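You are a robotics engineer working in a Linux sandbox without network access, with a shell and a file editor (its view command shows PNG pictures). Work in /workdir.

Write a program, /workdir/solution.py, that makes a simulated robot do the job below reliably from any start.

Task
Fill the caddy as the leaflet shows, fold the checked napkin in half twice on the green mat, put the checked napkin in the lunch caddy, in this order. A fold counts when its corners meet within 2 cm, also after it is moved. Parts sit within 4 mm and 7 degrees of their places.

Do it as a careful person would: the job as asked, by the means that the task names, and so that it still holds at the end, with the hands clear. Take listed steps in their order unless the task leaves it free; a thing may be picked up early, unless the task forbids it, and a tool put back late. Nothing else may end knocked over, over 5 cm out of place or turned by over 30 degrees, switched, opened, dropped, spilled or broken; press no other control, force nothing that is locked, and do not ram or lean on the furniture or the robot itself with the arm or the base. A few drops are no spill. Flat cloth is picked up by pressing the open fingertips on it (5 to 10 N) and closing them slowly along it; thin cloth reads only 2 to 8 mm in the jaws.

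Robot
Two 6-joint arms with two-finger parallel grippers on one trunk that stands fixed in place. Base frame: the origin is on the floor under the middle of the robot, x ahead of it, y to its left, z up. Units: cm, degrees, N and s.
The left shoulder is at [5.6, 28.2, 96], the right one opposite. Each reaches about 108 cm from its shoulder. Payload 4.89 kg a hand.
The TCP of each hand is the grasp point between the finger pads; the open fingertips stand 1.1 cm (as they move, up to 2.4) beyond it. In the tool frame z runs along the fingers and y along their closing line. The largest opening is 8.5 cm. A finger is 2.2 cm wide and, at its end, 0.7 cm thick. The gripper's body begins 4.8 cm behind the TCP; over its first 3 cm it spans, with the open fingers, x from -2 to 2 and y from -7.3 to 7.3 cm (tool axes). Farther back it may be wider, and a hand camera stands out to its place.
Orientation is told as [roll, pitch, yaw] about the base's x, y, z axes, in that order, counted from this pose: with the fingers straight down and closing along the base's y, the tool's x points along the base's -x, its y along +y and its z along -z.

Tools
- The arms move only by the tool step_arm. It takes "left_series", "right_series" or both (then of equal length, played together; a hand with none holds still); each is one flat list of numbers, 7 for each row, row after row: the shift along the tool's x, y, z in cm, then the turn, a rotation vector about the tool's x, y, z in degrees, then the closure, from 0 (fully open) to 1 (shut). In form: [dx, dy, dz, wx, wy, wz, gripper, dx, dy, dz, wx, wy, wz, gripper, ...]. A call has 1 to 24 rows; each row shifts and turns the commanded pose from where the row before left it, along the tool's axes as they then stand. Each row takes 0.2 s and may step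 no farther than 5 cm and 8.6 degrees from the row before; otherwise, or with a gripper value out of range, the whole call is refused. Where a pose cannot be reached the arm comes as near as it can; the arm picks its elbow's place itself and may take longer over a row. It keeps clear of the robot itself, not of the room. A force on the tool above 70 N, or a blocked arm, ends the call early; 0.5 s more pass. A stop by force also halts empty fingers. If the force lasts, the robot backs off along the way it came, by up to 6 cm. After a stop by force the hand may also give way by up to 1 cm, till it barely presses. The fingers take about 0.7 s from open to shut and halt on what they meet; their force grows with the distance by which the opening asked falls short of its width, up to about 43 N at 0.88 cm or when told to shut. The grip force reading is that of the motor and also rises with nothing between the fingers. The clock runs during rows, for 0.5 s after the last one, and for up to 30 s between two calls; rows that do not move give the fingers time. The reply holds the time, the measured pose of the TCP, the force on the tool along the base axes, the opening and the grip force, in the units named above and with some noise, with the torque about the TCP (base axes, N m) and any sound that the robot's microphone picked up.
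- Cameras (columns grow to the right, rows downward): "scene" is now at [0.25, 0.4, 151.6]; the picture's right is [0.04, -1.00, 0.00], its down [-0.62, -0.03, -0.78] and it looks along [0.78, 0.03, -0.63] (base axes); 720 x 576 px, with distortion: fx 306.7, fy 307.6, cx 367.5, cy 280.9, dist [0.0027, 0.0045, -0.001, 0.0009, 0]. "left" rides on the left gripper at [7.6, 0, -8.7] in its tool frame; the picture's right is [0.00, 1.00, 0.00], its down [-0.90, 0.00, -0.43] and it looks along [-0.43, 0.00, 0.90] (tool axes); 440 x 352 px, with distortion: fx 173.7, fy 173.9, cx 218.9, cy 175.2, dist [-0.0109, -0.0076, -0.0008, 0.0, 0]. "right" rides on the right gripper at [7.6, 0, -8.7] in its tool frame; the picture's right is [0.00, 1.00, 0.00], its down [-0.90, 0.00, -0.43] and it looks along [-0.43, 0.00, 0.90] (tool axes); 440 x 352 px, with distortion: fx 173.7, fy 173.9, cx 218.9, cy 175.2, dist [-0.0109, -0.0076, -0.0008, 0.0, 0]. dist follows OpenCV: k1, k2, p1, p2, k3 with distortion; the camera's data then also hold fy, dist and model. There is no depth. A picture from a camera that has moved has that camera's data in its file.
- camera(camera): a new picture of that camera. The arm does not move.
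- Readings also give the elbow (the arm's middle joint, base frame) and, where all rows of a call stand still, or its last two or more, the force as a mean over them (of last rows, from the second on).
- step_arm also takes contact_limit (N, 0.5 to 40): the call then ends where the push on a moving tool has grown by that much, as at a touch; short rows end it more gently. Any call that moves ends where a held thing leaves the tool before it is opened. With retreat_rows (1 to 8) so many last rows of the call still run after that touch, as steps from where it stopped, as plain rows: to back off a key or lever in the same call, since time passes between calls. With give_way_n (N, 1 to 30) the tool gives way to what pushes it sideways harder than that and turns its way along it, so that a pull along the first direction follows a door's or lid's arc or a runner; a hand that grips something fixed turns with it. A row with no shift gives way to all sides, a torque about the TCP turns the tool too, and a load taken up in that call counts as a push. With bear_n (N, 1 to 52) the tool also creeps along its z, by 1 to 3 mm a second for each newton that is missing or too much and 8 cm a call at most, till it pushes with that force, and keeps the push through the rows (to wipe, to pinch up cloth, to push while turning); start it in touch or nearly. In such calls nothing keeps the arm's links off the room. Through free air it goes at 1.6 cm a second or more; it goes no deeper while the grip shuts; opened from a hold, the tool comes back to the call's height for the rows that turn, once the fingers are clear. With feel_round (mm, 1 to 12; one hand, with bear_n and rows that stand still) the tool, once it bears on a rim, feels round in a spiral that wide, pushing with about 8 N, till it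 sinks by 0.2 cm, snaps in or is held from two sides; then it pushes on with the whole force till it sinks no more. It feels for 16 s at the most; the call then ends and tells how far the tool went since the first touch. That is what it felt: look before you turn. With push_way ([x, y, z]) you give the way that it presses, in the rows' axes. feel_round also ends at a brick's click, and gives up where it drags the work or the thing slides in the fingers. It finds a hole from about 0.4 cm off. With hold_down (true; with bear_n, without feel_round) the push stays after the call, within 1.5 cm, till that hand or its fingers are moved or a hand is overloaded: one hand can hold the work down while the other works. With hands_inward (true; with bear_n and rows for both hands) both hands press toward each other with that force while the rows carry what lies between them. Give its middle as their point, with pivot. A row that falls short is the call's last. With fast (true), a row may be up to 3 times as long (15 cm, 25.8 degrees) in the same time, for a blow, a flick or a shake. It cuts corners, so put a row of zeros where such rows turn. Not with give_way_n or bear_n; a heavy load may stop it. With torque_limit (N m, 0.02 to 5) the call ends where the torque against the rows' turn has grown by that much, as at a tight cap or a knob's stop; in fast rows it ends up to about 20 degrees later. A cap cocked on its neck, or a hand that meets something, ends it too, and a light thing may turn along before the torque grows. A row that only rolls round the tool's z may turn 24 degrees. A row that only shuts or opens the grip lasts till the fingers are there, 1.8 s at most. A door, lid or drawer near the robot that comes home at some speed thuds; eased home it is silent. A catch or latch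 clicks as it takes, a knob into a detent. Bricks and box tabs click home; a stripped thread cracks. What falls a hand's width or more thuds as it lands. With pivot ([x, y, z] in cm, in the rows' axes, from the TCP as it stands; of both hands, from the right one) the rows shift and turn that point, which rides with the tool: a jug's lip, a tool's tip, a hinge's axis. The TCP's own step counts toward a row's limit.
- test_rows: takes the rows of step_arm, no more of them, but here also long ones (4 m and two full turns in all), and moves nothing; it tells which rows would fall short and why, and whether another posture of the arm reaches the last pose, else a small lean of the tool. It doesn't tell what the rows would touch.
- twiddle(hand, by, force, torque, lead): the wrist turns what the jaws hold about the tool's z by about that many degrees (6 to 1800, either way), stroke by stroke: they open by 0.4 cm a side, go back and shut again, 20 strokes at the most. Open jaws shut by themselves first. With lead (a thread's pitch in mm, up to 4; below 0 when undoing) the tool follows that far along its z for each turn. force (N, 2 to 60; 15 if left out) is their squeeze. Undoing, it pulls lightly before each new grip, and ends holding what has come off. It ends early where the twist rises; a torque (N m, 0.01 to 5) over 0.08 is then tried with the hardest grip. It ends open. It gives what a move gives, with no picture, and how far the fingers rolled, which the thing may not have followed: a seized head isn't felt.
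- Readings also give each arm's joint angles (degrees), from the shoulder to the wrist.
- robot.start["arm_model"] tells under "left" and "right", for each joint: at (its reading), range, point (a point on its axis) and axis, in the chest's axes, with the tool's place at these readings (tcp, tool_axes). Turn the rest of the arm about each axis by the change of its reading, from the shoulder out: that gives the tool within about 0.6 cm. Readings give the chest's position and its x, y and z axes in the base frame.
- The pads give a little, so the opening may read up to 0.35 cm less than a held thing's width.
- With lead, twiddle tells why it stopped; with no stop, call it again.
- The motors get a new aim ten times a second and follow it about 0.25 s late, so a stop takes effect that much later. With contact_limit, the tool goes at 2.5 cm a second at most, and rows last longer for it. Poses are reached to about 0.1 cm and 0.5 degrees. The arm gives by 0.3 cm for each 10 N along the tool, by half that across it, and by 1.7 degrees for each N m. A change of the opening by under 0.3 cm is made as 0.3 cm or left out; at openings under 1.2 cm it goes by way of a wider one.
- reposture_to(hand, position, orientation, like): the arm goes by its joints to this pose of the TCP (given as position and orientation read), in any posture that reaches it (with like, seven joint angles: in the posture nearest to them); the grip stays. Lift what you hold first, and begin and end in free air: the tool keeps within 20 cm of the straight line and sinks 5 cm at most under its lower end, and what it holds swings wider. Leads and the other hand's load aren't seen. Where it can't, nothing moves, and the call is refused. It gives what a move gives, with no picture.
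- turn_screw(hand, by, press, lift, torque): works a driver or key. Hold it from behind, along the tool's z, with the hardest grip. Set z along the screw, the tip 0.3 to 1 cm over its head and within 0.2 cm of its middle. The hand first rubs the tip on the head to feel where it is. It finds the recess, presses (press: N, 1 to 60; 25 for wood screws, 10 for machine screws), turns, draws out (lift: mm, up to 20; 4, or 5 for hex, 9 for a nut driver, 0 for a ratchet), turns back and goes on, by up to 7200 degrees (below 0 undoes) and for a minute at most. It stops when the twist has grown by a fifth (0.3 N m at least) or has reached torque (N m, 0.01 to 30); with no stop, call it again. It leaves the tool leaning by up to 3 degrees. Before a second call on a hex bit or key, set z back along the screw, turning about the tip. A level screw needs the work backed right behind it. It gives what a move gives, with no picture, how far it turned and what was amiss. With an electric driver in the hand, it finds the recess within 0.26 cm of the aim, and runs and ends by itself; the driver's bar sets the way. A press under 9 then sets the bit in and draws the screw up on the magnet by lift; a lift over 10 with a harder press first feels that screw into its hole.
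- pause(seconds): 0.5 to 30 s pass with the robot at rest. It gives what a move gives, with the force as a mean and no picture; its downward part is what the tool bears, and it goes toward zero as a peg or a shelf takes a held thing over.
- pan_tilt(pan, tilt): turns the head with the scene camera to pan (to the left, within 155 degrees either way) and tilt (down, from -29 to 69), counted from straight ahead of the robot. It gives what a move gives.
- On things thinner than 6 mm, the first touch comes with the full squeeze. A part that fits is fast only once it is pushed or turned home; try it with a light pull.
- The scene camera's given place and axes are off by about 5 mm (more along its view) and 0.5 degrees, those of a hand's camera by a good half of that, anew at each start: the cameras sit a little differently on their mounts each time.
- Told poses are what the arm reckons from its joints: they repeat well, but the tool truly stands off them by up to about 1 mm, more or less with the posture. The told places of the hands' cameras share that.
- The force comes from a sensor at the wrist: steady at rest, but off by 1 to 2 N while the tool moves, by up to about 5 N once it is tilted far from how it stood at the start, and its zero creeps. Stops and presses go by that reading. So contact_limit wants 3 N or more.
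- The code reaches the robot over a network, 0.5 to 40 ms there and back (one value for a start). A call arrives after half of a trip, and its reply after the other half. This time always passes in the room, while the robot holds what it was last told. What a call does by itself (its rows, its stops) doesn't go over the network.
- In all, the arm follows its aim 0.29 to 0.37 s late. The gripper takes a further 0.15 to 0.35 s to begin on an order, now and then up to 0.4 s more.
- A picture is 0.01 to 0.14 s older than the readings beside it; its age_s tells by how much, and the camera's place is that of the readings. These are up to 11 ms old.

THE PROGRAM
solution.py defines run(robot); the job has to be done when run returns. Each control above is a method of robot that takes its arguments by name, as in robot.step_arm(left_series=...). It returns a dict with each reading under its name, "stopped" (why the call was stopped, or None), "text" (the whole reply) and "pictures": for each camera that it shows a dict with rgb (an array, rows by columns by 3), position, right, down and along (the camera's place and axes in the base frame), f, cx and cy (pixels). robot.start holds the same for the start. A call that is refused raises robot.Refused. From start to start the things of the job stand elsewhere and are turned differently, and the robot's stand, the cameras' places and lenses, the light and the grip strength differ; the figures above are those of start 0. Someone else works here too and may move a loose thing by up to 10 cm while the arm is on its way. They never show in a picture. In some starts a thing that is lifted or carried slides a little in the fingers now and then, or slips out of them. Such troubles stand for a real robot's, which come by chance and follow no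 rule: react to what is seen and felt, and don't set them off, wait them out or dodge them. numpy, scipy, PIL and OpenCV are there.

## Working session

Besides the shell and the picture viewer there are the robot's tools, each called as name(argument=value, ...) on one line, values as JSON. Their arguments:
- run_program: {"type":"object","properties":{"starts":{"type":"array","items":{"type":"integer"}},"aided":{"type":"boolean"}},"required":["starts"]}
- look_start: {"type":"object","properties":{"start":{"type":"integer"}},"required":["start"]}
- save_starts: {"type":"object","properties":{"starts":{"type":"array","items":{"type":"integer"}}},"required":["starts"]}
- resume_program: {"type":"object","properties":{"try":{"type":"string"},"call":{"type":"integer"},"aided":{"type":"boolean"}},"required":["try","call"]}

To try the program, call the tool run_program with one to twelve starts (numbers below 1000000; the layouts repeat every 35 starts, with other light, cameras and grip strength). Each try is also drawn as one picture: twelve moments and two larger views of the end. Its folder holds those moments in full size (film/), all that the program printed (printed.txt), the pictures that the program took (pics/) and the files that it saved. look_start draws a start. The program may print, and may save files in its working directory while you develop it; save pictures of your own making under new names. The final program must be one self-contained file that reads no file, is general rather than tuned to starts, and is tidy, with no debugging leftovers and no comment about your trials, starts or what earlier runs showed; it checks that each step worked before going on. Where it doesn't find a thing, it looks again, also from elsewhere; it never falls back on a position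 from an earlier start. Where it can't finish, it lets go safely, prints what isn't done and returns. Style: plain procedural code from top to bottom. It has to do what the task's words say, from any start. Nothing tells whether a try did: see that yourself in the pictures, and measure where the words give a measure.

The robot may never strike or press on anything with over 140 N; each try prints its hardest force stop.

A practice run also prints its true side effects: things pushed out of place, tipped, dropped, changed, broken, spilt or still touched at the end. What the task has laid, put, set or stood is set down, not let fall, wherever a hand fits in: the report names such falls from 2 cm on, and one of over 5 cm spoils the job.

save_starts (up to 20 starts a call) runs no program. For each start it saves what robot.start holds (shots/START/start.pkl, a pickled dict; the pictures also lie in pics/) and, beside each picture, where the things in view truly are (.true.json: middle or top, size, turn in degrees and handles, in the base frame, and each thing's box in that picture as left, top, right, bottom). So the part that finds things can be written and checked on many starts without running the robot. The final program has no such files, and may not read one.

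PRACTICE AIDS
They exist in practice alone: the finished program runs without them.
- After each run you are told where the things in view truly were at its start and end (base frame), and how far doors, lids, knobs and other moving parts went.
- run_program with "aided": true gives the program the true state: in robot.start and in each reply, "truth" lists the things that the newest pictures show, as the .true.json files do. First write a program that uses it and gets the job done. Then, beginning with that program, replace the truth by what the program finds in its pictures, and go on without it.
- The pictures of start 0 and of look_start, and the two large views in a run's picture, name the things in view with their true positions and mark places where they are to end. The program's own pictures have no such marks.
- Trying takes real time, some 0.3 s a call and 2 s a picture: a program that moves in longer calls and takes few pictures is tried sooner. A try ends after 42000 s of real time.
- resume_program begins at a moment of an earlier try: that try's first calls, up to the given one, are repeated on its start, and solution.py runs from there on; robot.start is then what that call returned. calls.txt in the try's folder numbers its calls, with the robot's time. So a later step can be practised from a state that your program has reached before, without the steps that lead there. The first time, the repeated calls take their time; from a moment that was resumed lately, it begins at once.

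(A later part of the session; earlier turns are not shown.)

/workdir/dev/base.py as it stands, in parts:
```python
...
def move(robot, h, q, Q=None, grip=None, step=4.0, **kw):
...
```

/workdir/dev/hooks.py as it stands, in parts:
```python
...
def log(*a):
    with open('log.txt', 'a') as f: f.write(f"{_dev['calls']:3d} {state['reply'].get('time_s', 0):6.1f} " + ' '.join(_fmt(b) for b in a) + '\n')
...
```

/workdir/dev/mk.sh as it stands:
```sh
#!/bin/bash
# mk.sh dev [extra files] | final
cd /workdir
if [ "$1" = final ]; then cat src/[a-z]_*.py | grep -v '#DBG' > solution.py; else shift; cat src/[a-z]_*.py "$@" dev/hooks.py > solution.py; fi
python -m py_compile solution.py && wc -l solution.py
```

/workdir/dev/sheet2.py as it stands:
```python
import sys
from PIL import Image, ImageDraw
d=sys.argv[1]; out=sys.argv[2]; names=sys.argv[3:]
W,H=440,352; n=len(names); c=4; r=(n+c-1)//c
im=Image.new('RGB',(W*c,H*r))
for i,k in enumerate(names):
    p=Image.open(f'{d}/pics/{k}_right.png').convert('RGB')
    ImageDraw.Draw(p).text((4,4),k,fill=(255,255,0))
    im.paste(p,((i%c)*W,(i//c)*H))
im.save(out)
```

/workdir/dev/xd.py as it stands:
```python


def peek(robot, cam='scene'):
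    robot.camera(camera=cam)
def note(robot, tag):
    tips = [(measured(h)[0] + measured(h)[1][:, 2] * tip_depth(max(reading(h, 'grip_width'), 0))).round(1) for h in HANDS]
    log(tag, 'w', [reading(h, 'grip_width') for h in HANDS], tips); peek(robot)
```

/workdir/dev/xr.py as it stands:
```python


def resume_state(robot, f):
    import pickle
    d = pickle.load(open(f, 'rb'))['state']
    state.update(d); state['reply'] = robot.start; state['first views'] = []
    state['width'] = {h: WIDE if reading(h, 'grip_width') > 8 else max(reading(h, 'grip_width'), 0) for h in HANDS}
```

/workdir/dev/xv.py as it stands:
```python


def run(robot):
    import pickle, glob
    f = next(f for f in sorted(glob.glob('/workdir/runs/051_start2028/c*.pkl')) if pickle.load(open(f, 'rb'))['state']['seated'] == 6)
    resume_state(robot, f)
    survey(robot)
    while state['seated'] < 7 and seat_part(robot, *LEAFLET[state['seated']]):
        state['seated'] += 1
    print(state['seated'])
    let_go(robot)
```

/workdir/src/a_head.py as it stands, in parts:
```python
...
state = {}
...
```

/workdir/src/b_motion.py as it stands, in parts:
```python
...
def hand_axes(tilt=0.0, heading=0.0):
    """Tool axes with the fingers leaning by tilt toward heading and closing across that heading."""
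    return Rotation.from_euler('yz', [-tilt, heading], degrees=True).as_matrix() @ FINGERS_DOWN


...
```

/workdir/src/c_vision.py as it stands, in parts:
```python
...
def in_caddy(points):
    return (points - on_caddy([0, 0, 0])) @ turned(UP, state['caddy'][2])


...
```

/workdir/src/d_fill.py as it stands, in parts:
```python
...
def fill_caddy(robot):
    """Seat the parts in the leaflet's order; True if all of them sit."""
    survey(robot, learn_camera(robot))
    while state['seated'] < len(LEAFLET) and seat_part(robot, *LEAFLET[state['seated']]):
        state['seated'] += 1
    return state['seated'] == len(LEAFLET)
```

```bash
cd /workdir; dev/mk.sh dev dev/xd.py dev/xr.py dev/xv.py
```

```text
1762 solution.py
```

resume_program(try="050_start2028", call=167, aided=true)

```text
start 2028: the program ran to its end; ended at 543 s after 125 calls; force stops 0; side effects: none; picture: runs/056_start2028/film.png
truly, at the start (base frame, cm): salt shaker middle [69.7, 1.2, 77.3], turned -80.0 degrees; pepper shaker middle [87.8, -0.7, 77.3], turned -90.0 degrees; dill shaker middle [78.5, 5.7, 77.3], turned -90.0 degrees; match safe middle [68.9, -44.5, 77.8], turned -93.0 degrees; oil bottle middle [84.1, -35.8, 78.8], turned -80.0 degrees; enamel cup middle [69.8, 9.4, 76.5], turned -92.0 degrees; enamel cup middle [79.6, -1.1, 76.5], turned -102.0 degrees; enamel cup middle [72.1, -37.9, 76.5], turned -87.0 degrees; enamel cup middle [80.9, -43.1, 76.5], turned -80.0 degrees; checked napkin middle [92.0, 23.9, 74.0], its own corners [[77.0, 38.8, 74.2], [77.0, 9.0, 74.0], [107.0, 8.9, 74.0], [107.0, 39.0, 74.0]], 100% lying open; green mat top [102.5, -6.5, 74.0], turned -90.0 degrees; lunch caddy top [74.2, -18.0, 74.6], turned -90.0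 degrees; lunch caddy middle [80.5, -18.0, 76.0], turned -90.0 degrees
truly, at the end (base frame, cm): salt shaker middle [88.5, -9.9, 77.9], turned -79.0 degrees; pepper shaker middle [88.5, -15.3, 77.9], turned -101.0 degrees; dill shaker middle [78.5, 5.7, 77.3], turned -90.0 degrees; match safe middle [68.9, -44.5, 77.8], turned -93.0 degrees; oil bottle middle [94.4, -25.5, 79.4], turned -80.0 degrees; enamel cup middle [94.5, -18.0, 77.1], turned -57.0 degrees; enamel cup middle [94.6, -10.6, 81.2], turned -162.0 degrees; enamel cup middle [94.5, -18.1, 81.2], turned -19.0 degrees; enamel cup middle [94.5, -10.6, 77.1], turned -91.0 degrees; checked napkin middle [92.0, 23.9, 74.0], its own corners [[77.0, 38.8, 74.2], [77.0, 9.0, 74.0], [107.0, 8.9, 74.0], [107.0, 39.0, 74.0]], 100% lying open; green mat top [102.5, -6.5, 74.0], turned -90.0 degrees; lunch caddy top [74.2, -18.0, 74.6], turned -90.0 degrees; lunch caddy middle [80.5, -18.0, 76.0], turned -90.0 degrees; loon t-shirt middle [116.3, -33.1, 76.6], its own corners (two of the hem, then the upper outer ends) [[118.6, -38.6, 74.6], [113.9, -36.0, 74.2], [119.6, -32.1, 74.1], [101.7, -33.2, 74.7]], the middle of its top edge [112.5, -29.1, 74.2], 20% lying open; lunch caddy leaflet middle [128.5, -1.2, 87.3], turned -88.0 degrees
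7
```

```bash
cd /workdir; d=$(ls -d runs/*_start2028 | tail -1); grep -v "both\|track\|cand\|suspect" $d/log.txt | awk '!(/true pepper/ && $6 $7 $8 == p){print} /true pepper/{p=$6 $7 $8}' | cut -c1-190 | head -70
```

```text
  2  318.9    true pepper (80.70 -10.10 76.20) rel [  6.29   8.04 -25.87] tilt 89 yaw -96.00
 13  333.0 CLOSE pepper [ 79.38 -10.12  76.14] -> [ 80.74 -10.14  76.07] [0.98 0.18 0.01] 0.46
 13  333.0 LOOSE ((matches [ 68.88 -44.56] 1.00) (dill [78.35  5.54] 1.00) (pepper [ 77.45 -10.75] 0.01))
 13  333.0 PLAN pepper None
 13  333.0 ROLL [ 80.74 -10.14  80.05] [-0.78 -1.26  0.  ]
 18  352.7 rolled w (8.53 0.00) ([ 58.   50.  102.9] [ 80.1 -12.5  77.7])
 20  352.7    true pepper (80.10 -11.60 76.20) rel [-0.01  0.87 -3.92] tilt 89 yaw -80.00
 24  360.1 rolled w (8.53 0.00) ([ 58.   50.  102.9] [ 79.4 -13.8  77.7])
 26  360.1    true pepper (79.40 -12.80 76.20) rel [-0.02  0.96 -3.91] tilt 89 yaw -79.00
 28  361.4 RETRY pepper
 42  383.1 CLOSE pepper [ 79.3  -13.11  74.58] -> [ 79.3  -12.86  76.09] [0.98 0.19 0.  ] 0.39
 42  383.1 LOOSE ((matches [ 68.9  -44.61] 1.00) (dill [78.33  5.51] 1.00) (pepper [ 76.01 -13.49] 0.00))
 42  383.1 PLAN pepper None
 42  383.1 LIFT pepper [ 79.6  -12.8   77.27] heading 10.00 z [ 0.  0. -1.] y [-0.17  0.98  0.  ] 4.92
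 44  396.1 at it w (8.53 4.91) ([ 58.   50.  102.9] [ 79.5 -12.8  75.2])
 47  397.9 rest pepper ways (False) lean 89.78 491 (3.28 ([ 70.64 -18.08  77.35] 20.00))
 50  408.7 set down w (8.53 3.05) ([ 58.   50.  102.9] [ 70.6 -18.1  74.9])
 54  412.2 RETRY pepper
 56  416.3    true pepper (70.40 -18.10 76.20) rel [ -4.09  -0.03 -25.78] tilt 89 yaw -70.00
 66  430.1 CLOSE pepper [ 68.99 -18.95  76.14] -> [ 70.32 -18.13  76.09] [0.94 0.34 0.  ] 0.43
 66  430.1 LOOSE ((matches [ 68.88 -44.59] 1.00) (dill [78.34  5.53] 1.00) (pepper [ 67.17 -19.26] 0.00))
 66  430.1 PLAN pepper None
 66  430.1 LIFT pepper [ 71.57 -17.72  77.3 ] heading 18.00 z [-0.61 -0.2  -0.77] y [-0.31  0.95  0.  ] 4.92
 69  444.5 at it w (8.53 4.91) ([ 58.   50.  102.9] [ 70.2 -18.1  75.7])
 72  446.5 rest pepper ways (True False) lean 49.85 846 (6.24 ([ 78.46 -14.93  79.22] 40.00))
 73  450.0 STOP stopped in row 6 (right hand): the held thing left the tool; the commanded pose is now the measured one
 73  450.0 set down w (8.53 2.40) ([ 58.   50.  102.9] [ 70.1 -18.1  85.8])
 77  452.7 RETRY pepper
 79  457.6    true pepper (70.00 -17.90 76.20) rel [ -4.35   0.32 -25.88] tilt 89 yaw -74.00
 89  471.2 CLOSE pepper [ 68.6  -18.55  76.14] -> [ 69.99 -18.    76.  ] [0.96 0.26 0.  ] 0.46
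 89  471.2 LOOSE ((matches [ 68.88 -44.59] 1.00) (dill [78.32  5.51] 1.00) (pepper [ 66.76 -18.88] 0.00))
 89  471.2 PLAN pepper None
 89  471.2 LIFT pepper [ 71.48 -17.62  77.23] heading 14.00 z [-0.69 -0.17 -0.71] y [-0.24  0.97  0.  ] 4.92
 92  485.7 at it w (8.53 4.91) ([ 58.   50.  102.9] [ 70.  -18.   75.6])
 95  487.8 rest pepper ways (True False) lean 44.73 1453 (6.26 ([ 69.26 -18.35  79.42] 10.00))
 98  500.9 set down w (8.53 3.08) ([ 58.   50.  102.9] [ 71.  -18.   77.7])
102  504.1 RETRY pepper
108  514.3 LOOSE ((matches [ 68.88 -44.59] 1.00) (dill [78.32  5.53] 1.00) (pepper [ 70.19 -18.05] 1.00))
108  514.3 PLAN pepper ([ 70.19 -18.05  74.58] (20 25 25))
110  517.8 there pepper [-0.02 -0.1   0.  ] 0.60 0.84
112  522.7    true pepper (70.30 -18.00 77.90) rel [ 0.16  0.09 -2.31] tilt 0 yaw -101.00
112  522.7 in view 1.00
112  522.7 there pepper [-0.07 -0.    0.  ] 0.82 0.88
113  524.0 grip 3.13 24.00
113  524.0 carry pepper height 5.50 bend [ 79.19 -16.78  25.08]
116  528.1    true pepper (88.30 -15.40 82.80) rel [ 0.02  0.17 -2.27] tilt 0 yaw -102.00
116  528.1 held pepper [0.01 0.03 0.   0.13 0.07] 0.92 steady 0.88
119  535.2 lowered pepper short 0.02 (0.60 -0.20 -0.10) 3.13
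125  543.0 sits pepper [0.12 0.04 0.  ] 0.66 (0.98 0.31)
125  543.0 END real 257.37
```

```bash
cd /workdir; cat > dev/xs.py <<'E'


_carry, _play0 = carry, play
_drop = {'rng': None, 'armed': 0, 'parts': None, 'done': set()}
def play(robot, ways, **o):
    if _drop['armed']:
        _drop['armed'] -= 1
        if _drop['armed'] == 0:
            way = ways['right']; k = int(_drop['rng'].uniform(0.15, 0.95) * (len(way) - 2))
            log('DROP at', in_caddy(way[k][0]))
            way = way[:max(k - 1, 0)] + [(p, A, w + 1.9) for p, A, w in way[max(k - 1, 0):k + 3]]
            _play0(robot, {'right': way + way[-1:] * 2}, **o)
            return 'dropped'
    return _play0(robot, ways, **o)
def carry(robot, *a):
    if state['seated'] in _drop['parts'] and state['seated'] not in _drop['done']:
        _drop['done'].add(state['seated']); _drop['armed'] = 2
    try: return _carry(robot, *a)
    finally: _drop['armed'] = 0
def do_job(robot, undone):
    _drop['rng'] = np.random.default_rng(int(robot.start['pictures']['scene']['rgb'].astype(int).sum() % 100000))
    _drop['parts'] = set(_drop['rng'].permutation(9)[:3])
    move(robot, {'left': [([58, 50, 104], hand_axes())]})
    undone[:] = [] if fill_caddy(robot) else [f"seated {state['seated']}"]
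E
dev/mk.sh dev dev/xd.py dev/xs.py
```

```text
1768 solution.py
```

run_program(starts=[700,701,702,703,704,705,706,707], aided=true)

```text
start 700: the program ran to its end; ended at 729 s after 386 calls; force stops 0; side effects: none; picture: runs/057_start700/film.png
truly, at the start (base frame, cm): salt shaker middle [66.1, 3.3, 77.3], turned -88.0 degrees; pepper shaker middle [88.8, 4.0, 77.3], turned -79.0 degrees; dill shaker middle [79.5, 11.4, 77.3], turned -102.0 degrees; match safe middle [69.6, -37.5, 77.8], turned -98.0 degrees; oil bottle middle [78.8, -32.0, 78.8], turned -109.0 degrees; enamel cup middle [69.9, 12.7, 76.5], turned -92.0 degrees; enamel cup middle [75.6, 3.9, 76.5], turned -85.0 degrees; enamel cup middle [70.4, -30.5, 76.5], turned -74.0 degrees; enamel cup middle [80.6, -39.9, 76.5], turned -93.0 degrees; checked napkin middle [92.0, 28.9, 74.0], its own corners [[77.0, 43.8, 74.2], [77.0, 14.0, 74.0], [107.0, 13.9, 74.0], [107.0, 44.0, 74.0]], 100% lying open; green mat top [102.5, -1.5, 74.0], turned -90.0 degrees; lunch caddy top [74.2, -13.0, 74.6], turned -90.0 degrees; lunch caddy middle [80.5, -13.0, 76.0], turned -90.0 degrees; wing nut middle [94.0, 47.0, 76.9], turned -10.0 degrees; nylon washer middle [94.0, 52.0, 76.9], turned 180.0 degrees; crank handle middle [99.0, 46.9, 77.5], turned 180.0 degrees
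truly, at the end (base frame, cm): salt shaker middle [88.5, -4.9, 77.9], turned -89.0 degrees; pepper shaker middle [88.5, -10.3, 77.9], turned -89.0 degrees; dill shaker middle [88.5, -15.6, 77.9], turned 38.0 degrees; match safe middle [88.5, -21.1, 78.4], turned -98.0 degrees; oil bottle middle [94.6, -20.4, 79.4], turned -100.0 degrees; enamel cup middle [94.6, -5.6, 81.2], turned -112.0 degrees; enamel cup middle [94.5, -5.6, 77.1], turned -118.0 degrees; enamel cup middle [94.6, -13.0, 77.1], turned -10.0 degrees; enamel cup middle [94.5, -13.0, 81.2], turned -132.0 degrees; checked napkin middle [92.0, 28.9, 74.0], its own corners [[77.0, 43.8, 74.2], [77.0, 14.0, 74.0], [107.0, 13.9, 74.0], [107.0, 44.0, 74.0]], 100% lying open; green mat top [102.5, -1.5, 74.0], turned -90.0 degrees; lunch caddy top [74.2, -13.0, 74.6], turned -90.0 degrees; lunch caddy middle [80.5, -13.0, 76.0], turned -90.0 degrees; loon t-shirt middle [116.3, -28.1, 76.6], its own corners (two of the hem, then the upper outer ends) [[118.6, -33.6, 74.6], [113.9, -31.0, 74.2], [119.6, -27.1, 74.1], [101.7, -28.2, 74.7]], the middle of its top edge [112.5, -24.1, 74.2], 20% lying open
Done.

start 701: the program ran to its end; ended at 628 s after 328 calls; force stops 0; side effects: none; picture: runs/057_start701/film.png
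truly, at the start (base frame, cm): salt shaker middle [66.3, 2.8, 77.3], turned -80.0 degrees; pepper shaker middle [88.1, 6.2, 77.3], turned -117.0 degrees; dill shaker middle [74.7, 10.6, 77.3], turned -92.0 degrees; match safe middle [73.4, -38.5, 77.8], turned -93.0 degrees; oil bottle middle [80.8, -32.1, 78.8], turned -84.0 degrees; enamel cup middle [68.5, 12.1, 76.5], turned -95.0 degrees; enamel cup middle [75.5, 3.4, 76.5], turned -85.0 degrees; enamel cup middle [73.9, -30.6, 76.5], turned -85.0 degrees; enamel cup middle [82.0, -39.0, 76.5], turned -93.0 degrees; checked napkin middle [97.6, 24.5, 74.0], its own corners [[82.1, 38.9, 74.2], [83.2, 9.0, 74.0], [113.2, 10.1, 74.0], [112.0, 40.1, 74.0]], 100% lying open; green mat top [102.5, -1.5, 74.0], turned -90.0 degrees; lunch caddy top [74.2, -13.0, 74.6], turned -90.0 degrees; wing nut middle [94.0, 47.0, 76.9], turned -10.0 degrees
truly, at the end (base frame, cm): salt shaker middle [88.5, -4.9, 77.9], turned -126.0 degrees; pepper shaker middle [88.4, -10.3, 77.9], turned -164.0 degrees; dill shaker middle [88.5, -15.7, 77.9], turned -76.0 degrees; match safe middle [88.5, -21.1, 78.4], turned -93.0 degrees; oil bottle middle [94.4, -20.5, 79.4], turned -83.0 degrees; enamel cup middle [94.5, -13.0, 81.2], turned 169.0 degrees; enamel cup middle [94.5, -13.0, 77.1], turned -136.0 degrees; enamel cup middle [94.4, -5.6, 77.1], turned -40.0 degrees; enamel cup middle [94.4, -5.6, 81.2], turned 167.0 degrees; checked napkin middle [97.6, 24.5, 74.0], its own corners [[82.1, 38.9, 74.2], [83.2, 9.0, 74.0], [113.2, 10.1, 74.0], [112.0, 40.1, 74.0]], 100% lying open; green mat top [102.5, -1.5, 74.0], turned -90.0 degrees; lunch caddy top [74.2, -13.0, 74.6], turned -90.0 degrees; lunch caddy middle [80.5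, -13.0, 76.0], turned -90.0 degrees; loon t-shirt middle [116.3, -28.1, 76.6], its own corners (two of the hem, then the upper outer ends) [[118.6, -33.6, 74.6], [113.9, -31.0, 74.2], [119.6, -27.1, 74.1], [101.7, -28.2, 74.7]], the middle of its top edge [112.5, -24.1, 74.2], 20% lying open
Done.

start 702: the program ran to its end; ended at 604 s after 312 calls; force stops 0; side effects: none; picture: runs/057_start702/film.png
truly, at the start (base frame, cm): salt shaker middle [71.9, 5.8, 77.3], turned -63.0 degrees; pepper shaker middle [88.8, 3.5, 77.3], turned -60.0 degrees; dill shaker middle [81.0, 9.9, 77.3], turned -91.0 degrees; match safe middle [71.5, -39.3, 77.8], turned -76.0 degrees; oil bottle middle [78.9, -33.0, 78.8], turned -93.0 degrees; enamel cup middle [67.6, 14.5, 76.5], turned -117.0 degrees; enamel cup middle [81.5, 3.1, 76.5], turned -95.0 degrees; enamel cup middle [71.8, -32.4, 76.5], turned -104.0 degrees; enamel cup middle [83.4, -39.6, 76.5], turned -91.0 degrees; checked napkin middle [92.0, 28.9, 74.0], its own corners [[77.0, 43.8, 74.2], [77.0, 14.0, 74.0], [107.0, 13.9, 74.0], [107.0, 44.0, 74.0]], 100% lying open; green mat top [102.5, -1.5, 74.0], turned -90.0 degrees; lunch caddy top [74.2, -13.0, 74.6], turned -90.0 degrees; lunch caddy middle [80.5, -13.0, 76.0], turned -90.0 degrees
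truly, at the end (base frame, cm): salt shaker middle [88.5, -4.9, 77.9], turned 59.0 degrees; pepper shaker middle [88.5, -10.3, 77.9], turned -70.0 degrees; dill shaker middle [88.5, -15.6, 77.9], turned -92.0 degrees; match safe middle [88.5, -21.1, 78.4], turned -76.0 degrees; oil bottle middle [94.5, -20.3, 79.4], turned 60.0 degrees; enamel cup middle [94.6, -5.6, 77.1], turned -117.0 degrees; enamel cup middle [94.6, -5.7, 81.2], turned -145.0 degrees; enamel cup middle [94.5, -13.1, 77.1], turned -49.0 degrees; enamel cup middle [94.5, -13.0, 81.2], turned -149.0 degrees; checked napkin middle [92.0, 28.9, 74.0], its own corners [[77.0, 43.8, 74.2], [77.0, 14.0, 74.0], [107.0, 13.9, 74.0], [107.0, 44.0, 74.0]], 100% lying open; green mat top [102.5, -1.5, 74.0], turned -90.0 degrees; lunch caddy top [74.2, -13.0, 74.6], turned -90.0 degrees; lunch caddy middle [80.5, -13.0, 76.0], turned -90.0 degrees; loon t-shirt middle [116.3, -28.1, 76.6], its own corners (two of the hem, then the upper outer ends) [[118.6, -33.6, 74.6], [113.9, -31.0, 74.2], [119.6, -27.1, 74.1], [101.7, -28.2, 74.7]], the middle of its top edge [112.5, -24.1, 74.2], 20% lying open
Done.

start 703: the program ran to its end; ended at 671 s after 337 calls; force stops 0; side effects: none; picture: runs/057_start703/film.png
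truly, at the start (base frame, cm): salt shaker middle [68.0, 1.7, 77.3], turned -99.0 degrees; pepper shaker middle [89.9, 0.8, 77.3], turned -80.0 degrees; dill shaker middle [76.9, 6.0, 77.3], turned -87.0 degrees; match safe middle [71.4, -43.2, 77.8], turned -91.0 degrees; oil bottle middle [78.2, -36.5, 78.8], turned -94.0 degrees; enamel cup middle [67.6, 9.0, 76.5], turned -90.0 degrees; enamel cup middle [81.8, -0.8, 76.5], turned -96.0 degrees; enamel cup middle [70.1, -35.7, 76.5], turned -64.0 degrees; enamel cup middle [78.3, -44.0, 76.5], turned -83.0 degrees; checked napkin middle [96.6, 20.4, 74.0], its own corners [[81.4, 35.1, 74.2], [81.8, 5.2, 74.0], [111.8, 5.7, 74.0], [111.4, 35.7, 74.0]], 100% lying open; green mat top [102.5, -6.5, 74.0], turned -90.0 degrees; lunch caddy top [74.2, -18.0, 74.6], turned -90.0 degrees; lunch caddy middle [80.5, -18.0, 76.0], turned -90.0 degrees; wing nut middle [94.0, 42.0, 76.9], turned -10.0 degrees
truly, at the end (base frame, cm): salt shaker middle [88.5, -9.8, 77.9], turned -98.0 degrees; pepper shaker middle [88.4, -15.3, 77.9], turned -75.0 degrees; dill shaker middle [88.4, -20.6, 77.9], turned -87.0 degrees; match safe middle [88.4, -26.1, 78.4], turned -164.0 degrees; oil bottle middle [94.6, -25.4, 79.4], turned 26.0 degrees; enamel cup middle [94.4, -18.0, 77.1], turned -41.0 degrees; enamel cup middle [94.5, -18.0, 81.2], turned 3.0 degrees; enamel cup middle [94.4, -10.6, 77.1], turned -19.0 degrees; enamel cup middle [94.4, -10.6, 81.2], turned -97.0 degrees; checked napkin middle [96.6, 20.4, 74.0], its own corners [[81.4, 35.1, 74.2], [81.8, 5.2, 74.0], [111.8, 5.7, 74.0], [111.4, 35.7, 74.0]], 100% lying open; green mat top [102.5, -6.5, 74.0], turned -90.0 degrees; lunch caddy top [74.2, -18.0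, 74.6], turned -90.0 degrees; lunch caddy middle [80.5, -18.0, 76.0], turned -90.0 degrees; loon t-shirt middle [116.3, -33.1, 76.6], its own corners (two of the hem, then the upper outer ends) [[118.6, -38.6, 74.6], [113.9, -36.0, 74.2], [119.6, -32.1, 74.1], [101.7, -33.2, 74.7]], the middle of its top edge [112.5, -29.1, 74.2], 20% lying open
Done.

start 704: the program ran to its end; ended at 502 s after 268 calls; force stops 0; side effects: none; picture: runs/057_start704/film.png
truly, at the start (base frame, cm): salt shaker middle [71.6, 4.7, 77.3], turned -63.0 degrees; pepper shaker middle [94.0, 5.6, 77.3], turned -121.0 degrees; dill shaker middle [83.7, 11.2, 77.3], turned -90.0 degrees; match safe middle [79.6, -38.7, 77.8], turned -93.0 degrees; oil bottle middle [87.8, -32.4, 78.8], turned -62.0 degrees; enamel cup middle [74.0, 15.4, 76.5], turned -94.0 degrees; enamel cup middle [81.5, 4.0, 76.5], turned -78.0 degrees; enamel cup middle [72.0, -32.6, 76.5], turned -108.0 degrees; enamel cup middle [86.0, -39.5, 76.5], turned -90.0 degrees; checked napkin middle [97.0, 28.9, 74.0], its own corners [[82.0, 43.8, 74.2], [82.0, 14.0, 74.0], [112.0, 13.9, 74.0], [112.0, 44.0, 74.0]], 100% lying open; green mat top [107.5, -1.5, 74.0], turned -90.0 degrees; lunch caddy top [79.2, -13.0, 74.6], turned -90.0 degrees; lunch caddy middle [85.5, -13.0, 76.0], turned -90.0 degrees
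truly, at the end (base frame, cm): salt shaker middle [93.5, -5.0, 77.9], turned -66.0 degrees; pepper shaker middle [93.5, -10.3, 77.9], turned -122.0 degrees; dill shaker middle [93.4, -15.7, 77.9], turned -90.0 degrees; match safe middle [93.5, -21.1, 78.4], turned -94.0 degrees; oil bottle middle [99.6, -20.4, 79.4], turned -33.0 degrees; enamel cup middle [99.5, -5.6, 77.1], turned -91.0 degrees; enamel cup middle [99.5, -13.0, 81.2], turned 80.0 degrees; enamel cup middle [99.6, -12.9, 77.1], turned -33.0 degrees; enamel cup middle [99.5, -5.7, 81.2], turned -95.0 degrees; checked napkin middle [97.0, 28.9, 74.0], its own corners [[82.0, 43.8, 74.2], [82.0, 14.0, 74.0], [112.0, 13.9, 74.0], [112.0, 44.0, 74.0]], 100% lying open; green mat top [107.5, -1.5, 74.0], turned -90.0 degrees; lunch caddy top [79.2, -13.0, 74.6], turned -90.0 degrees; lunch caddy middle [85.5, -13.0, 76.0], turned -90.0 degrees; loon t-shirt middle [121.3, -28.1, 76.6], its own corners (two of the hem, then the upper outer ends) [[123.6, -33.6, 74.6], [118.9, -31.0, 74.2], [124.6, -27.1, 74.1], [106.7, -28.2, 74.7]], the middle of its top edge [117.5, -24.1, 74.2], 20% lying open
Done.

start 705: the program ran to its end; ended at 474 s after 260 calls; force stops 0; side effects: none; picture: runs/057_start705/film.png
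truly, at the start (base frame, cm): salt shaker middle [67.3, -1.9, 77.3], turned -87.0 degrees; pepper shaker middle [87.7, 0.2, 77.3], turned -71.0 degrees; dill shaker middle [81.9, 5.5, 77.3], turned -106.0 degrees; match safe middle [69.7, -43.7, 77.8], turned -83.0 degrees; oil bottle middle [81.5, -36.4, 78.8], turned -88.0 degrees; enamel cup middle [69.8, 7.2, 76.5], turned -75.0 degrees; enamel cup middle [79.2, -1.2, 76.5], turned -94.0 degrees; enamel cup middle [71.6, -35.8, 76.5], turned -107.0 degrees; enamel cup middle [81.6, -44.9, 76.5], turned -90.0 degrees; checked napkin middle [92.0, 23.9, 74.0], its own corners [[77.0, 38.8, 74.2], [77.0, 9.0, 74.0], [107.0, 8.9, 74.0], [107.0, 39.0, 74.0]], 100% lying open; green mat top [102.5, -6.5, 74.0], turned -90.0 degrees; lunch caddy top [74.2, -18.0, 74.6], turned -90.0 degrees; lunch caddy middle [80.5, -18.0, 76.0], turned -90.0 degrees; wing nut middle [94.0, 42.0, 76.9], turned -10.0 degrees; nylon washer middle [94.0, 47.0, 76.9], turned 180.0 degrees; crank handle middle [99.0, 41.9, 77.5], turned 180.0 degrees
truly, at the end (base frame, cm): salt shaker middle [88.5, -9.8, 77.9], turned -126.0 degrees; pepper shaker middle [88.5, -15.3, 77.9], turned -45.0 degrees; dill shaker middle [88.4, -20.7, 77.9], turned -154.0 degrees; match safe middle [88.5, -26.0, 78.4], turned -82.0 degrees; oil bottle middle [94.5, -25.4, 79.4], turned -87.0 degrees; enamel cup middle [94.5, -10.7, 77.1], turned -85.0 degrees; enamel cup middle [94.6, -18.0, 81.2], turned -43.0 degrees; enamel cup middle [94.5, -10.6, 81.2], turned -132.0 degrees; enamel cup middle [94.6, -18.1, 77.1], turned -111.0 degrees; checked napkin middle [92.0, 23.9, 74.0], its own corners [[77.0, 38.8, 74.2], [77.0, 9.0, 74.0], [107.0,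 8.9, 74.0], [107.0, 39.0, 74.0]], 100% lying open; green mat top [102.5, -6.5, 74.0], turned -90.0 degrees; lunch caddy top [74.2, -18.0, 74.6], turned -90.0 degrees; lunch caddy middle [80.5, -18.0, 76.0], turned -90.0 degrees; loon t-shirt middle [116.3, -33.1, 76.6], its own corners (two of the hem, then the upper outer ends) [[118.6, -38.6, 74.6], [113.9, -36.0, 74.2], [119.6, -32.1, 74.1], [101.7, -33.2, 74.7]], the middle of its top edge [112.5, -29.1, 74.2], 20% lying open
Done.

start 706: the program ran to its end; ended at 478 s after 255 calls; force stops 0; side effects: none; picture: runs/057_start706/film.png
truly, at the start (base frame, cm): salt shaker middle [66.1, 7.3, 77.3], turned -73.0 degrees; pepper shaker middle [84.7, 7.7, 77.3], turned -87.0 degrees; dill shaker middle [79.6, 16.3, 77.3], turned -85.0 degrees; match safe middle [71.3, -33.1, 77.8], turned -74.0 degrees; oil bottle middle [81.7, -23.8, 78.8], turned -76.0 degrees; enamel cup middle [71.9, 17.3, 76.5], turned -85.0 degrees; enamel cup middle [78.2, 8.8, 76.5], turned -99.0 degrees; enamel cup middle [69.0, -26.0, 76.5], turned -104.0 degrees; enamel cup middle [83.2, -34.3, 76.5], turned -63.0 degrees; checked napkin middle [92.0, 33.9, 74.0], its own corners [[77.0, 48.8, 74.2], [77.0, 19.0, 74.0], [107.0, 18.9, 74.0], [107.0, 49.0, 74.0]], 100% lying open; green mat top [102.5, 3.5, 74.0], turned -90.0 degrees; lunch caddy top [74.2, -8.0, 74.6], turned -90.0 degrees; lunch caddy middle [80.5, -8.0, 76.0], turned -90.0 degrees
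truly, at the end (base frame, cm): salt shaker middle [88.5, 0.0, 77.9], turned -133.0 degrees; pepper shaker middle [88.5, -5.3, 77.9], turned -127.0 degrees; dill shaker middle [88.5, -10.6, 77.9], turned -56.0 degrees; match safe middle [88.4, -16.1, 78.4], turned -75.0 degrees; oil bottle middle [94.5, -15.5, 79.4], turned -101.0 degrees; enamel cup middle [94.5, -0.7, 77.1], turned -85.0 degrees; enamel cup middle [94.6, -8.0, 81.2], turned -89.0 degrees; enamel cup middle [94.6, -0.7, 81.2], turned -64.0 degrees; enamel cup middle [94.5, -8.1, 77.1], turned -66.0 degrees; checked napkin middle [92.0, 33.9, 74.0], its own corners [[77.0, 48.8, 74.2], [77.0, 19.0, 74.0], [107.0, 18.9, 74.0], [107.0, 49.0, 74.0]], 100% lying open; green mat top [102.5, 3.5, 74.0], turned -90.0 degrees; lunch caddy top [74.2, -8.0, 74.6], turned -90.0 degrees; lunch caddy middle [80.5, -8.0, 76.0], turned -90.0 degrees; loon t-shirt middle [116.3, -23.1, 76.6], its own corners (two of the hem, then the upper outer ends) [[118.6, -28.6, 74.6], [113.9, -26.0, 74.2], [119.6, -22.1, 74.1], [101.7, -23.2, 74.7]], the middle of its top edge [112.5, -19.1, 74.2], 20% lying open
Done.

start 707: the program ran to its end; ended at 501 s after 271 calls; force stops 0; side effects: none; picture: runs/057_start707/film.png
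truly, at the start (base frame, cm): salt shaker middle [67.6, -0.7, 77.3], turned -81.0 degrees; pepper shaker middle [87.8, -1.3, 77.3], turned -92.0 degrees; dill shaker middle [76.9, 5.9, 77.3], turned -113.0 degrees; match safe middle [72.4, -45.0, 77.8], turned -65.0 degrees; oil bottle middle [77.4, -33.9, 78.8], turned -91.0 degrees; enamel cup middle [68.7, 7.6, 76.5], turned -97.0 degrees; enamel cup middle [80.2, -0.8, 76.5], turned -90.0 degrees; enamel cup middle [67.3, -37.5, 76.5], turned -97.0 degrees; enamel cup middle [82.2, -42.6, 76.5], turned -88.0 degrees; checked napkin middle [92.0, 23.9, 74.0], its own corners [[77.0, 38.8, 74.2], [77.0, 9.0, 74.0], [107.0, 8.9, 74.0], [107.0, 39.0, 74.0]], 100% lying open; green mat top [102.5, -6.5, 74.0], turned -90.0 degrees; lunch caddy top [74.2, -18.0, 74.6], turned -90.0 degrees; lunch caddy middle [80.5, -18.0, 76.0], turned -90.0 degrees; wing nut middle [94.0, 42.0, 76.9], turned -10.0 degrees; nylon washer middle [94.0, 47.0, 76.9], turned 180.0 degrees; brass bell middle [99.0, 47.0, 77.4], turned 180.0 degrees
truly, at the end (base frame, cm): salt shaker middle [67.6, -0.7, 77.3], turned -81.0 degrees; pepper shaker middle [87.8, -1.3, 77.3], turned -92.0 degrees; dill shaker middle [76.9, 5.9, 77.3], turned -113.0 degrees; enamel cup middle [68.6, -10.4, 77.7], turned 59.0 degrees; enamel cup middle [94.5, -10.6, 81.2], turned -35.0 degrees; enamel cup middle [94.5, -18.1, 77.1], turned -116.0 degrees; enamel cup middle [94.6, -10.7, 77.1], turned -57.0 degrees; checked napkin middle [92.0, 23.9, 74.0], its own corners [[77.0, 38.8, 74.2], [77.0, 9.0, 74.0], [107.0, 8.9, 74.0], [107.0, 39.0, 74.0]], 100% lying open; lunch caddy top [74.2, -18.0, 74.6], turned -90.0 degrees; lunch caddy middle [80.5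, -18.0, 76.0], turned -90.0 degrees
Not done: seated 3.
```

```bash
cd /workdir; for s in 700 701 702 703 704 705 706; do echo $s $(grep -oE "DROP|ROLL|LIFT|RETRY|PLAN [a-z]+ None|STOP" runs/057_start$s/log.txt | sed 's/PLAN .* None/-/' | tr '\n' ' '); done; d=runs/057_start707; grep -E "DROP|CLOSE|LIFT|ROLL|STOP|rest |PLAN|true cup.*tilt [1-9]" $d/log.txt | awk '!(/true cup/ && $5 $6 $7 == p){print} /true cup/{p=$5 $6 $7}' | cut -c1-150 | tail -32; ls $d/pics | grep right.png | tail -6
```

```text
700 DROP RETRY DROP RETRY - LIFT RETRY - LIFT RETRY - RETRY DROP RETRY - LIFT RETRY - LIFT RETRY
701 DROP RETRY - LIFT RETRY - LIFT RETRY DROP RETRY - LIFT RETRY - LIFT RETRY DROP RETRY
702 DROP RETRY - LIFT RETRY - LIFT RETRY DROP RETRY - LIFT RETRY DROP RETRY - LIFT RETRY
703 DROP RETRY - LIFT RETRY - LIFT RETRY DROP RETRY - LIFT RETRY DROP RETRY - LIFT RETRY
704 DROP RETRY RETRY DROP RETRY - LIFT RETRY DROP RETRY STOP RETRY
705 DROP RETRY DROP RETRY DROP RETRY - LIFT RETRY - LIFT RETRY
706 DROP RETRY DROP RETRY DROP RETRY - LIFT RETRY
 23   40.2 DROP at [-0.65 -3.82 11.5 ]
 32   54.4 PLAN cup ([ 82.27 -42.71  73.93] (20 -20 10))
 48   89.2 PLAN cup ([68.67  7.46 73.93] (20 45 10))
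 54  102.3 DROP at [ 2.68 11.22 14.2 ]
 58  110.3    true cup (68.60 -10.40 77.70) rel [ -5.71   7.72 -24.24] tilt 61 yaw 59.00
 68  125.8 CLOSE cup [ 68.29 -10.03  74.53] -> [ 68.49 -10.53  77.63] [-0.88 -0.01  0.48] 0.63
 68  125.8 PLAN cup ([ 78.32 -23.19  74.53] (20 50 10))
 86  162.2 PLAN cup ([80.12 -0.82 73.93] (20 -45 10))
102  191.2 PLAN cup None
116  213.4 CLOSE cup [ 68.76 -10.38  74.53] -> [ 68.48 -10.52  77.61] [-0.88 -0.01  0.48] 0.62
116  213.4 PLAN cup None
130  239.9 CLOSE cup [ 68.74 -10.19  74.53] -> [ 68.54 -10.59  77.55] [-0.89 -0.    0.47] 0.65
130  239.9 PLAN cup None
143  265.9 CLOSE cup [ 68.74 -10.34  74.53] -> [ 68.5  -10.55  77.62] [-0.88 -0.01  0.48] 0.65
143  265.9 PLAN cup None
158  292.3 CLOSE cup [68.   -9.98 74.53] -> [ 68.5  -10.52  77.59] [-0.88 -0.01  0.48] 0.63
158  292.3 PLAN cup None
172  317.9 CLOSE cup [ 68.69 -10.31  74.53] -> [ 68.47 -10.55  77.63] [-0.88  0.01  0.47] 0.63
172  317.9 PLAN cup None
186  344.4 CLOSE cup [ 69.01 -10.21  74.53] -> [ 68.51 -10.6   77.55] [-0.88  0.    0.48] 0.71
186  344.4 PLAN cup None
201  372.1 CLOSE cup [ 68.85 -10.24  74.53] -> [ 68.48 -10.53  77.61] [-0.88 -0.01  0.48] 0.67
201  372.1 PLAN cup None
216  398.5 CLOSE cup [69.88 -7.92 74.53] -> [ 68.5  -10.56  77.53] [-0.88 -0.02  0.48] 0.68
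216  398.5 PLAN cup None
229  424.0 CLOSE cup [ 68.84 -10.46  74.53] -> [ 68.48 -10.54  77.6 ] [-0.87 -0.01  0.48] 0.64
229  424.0 PLAN cup None
242  449.1 CLOSE cup [69.81 -7.89 74.53] -> [ 68.51 -10.52  77.55] [-0.88 -0.02  0.48] 0.68
242  449.1 PLAN cup None
257  475.6 CLOSE cup [ 68.7  -10.27  74.53] -> [ 68.48 -10.52  77.62] [-0.88 -0.01  0.48] 0.63
257  475.6 PLAN cup None
271  501.0 CLOSE cup [68.14 -9.98 74.53] -> [ 68.48 -10.53  77.6 ] [-0.88 -0.01  0.48] 0.63
299_right.png
301_right.png
303_right.png
305_right.png
307_right.png
310_right.png
```

```bash
cd /workdir; python3 dev/sheet2.py runs/057_start707 dev/a.png 299 305 307 310
```

```text
(no output)
```

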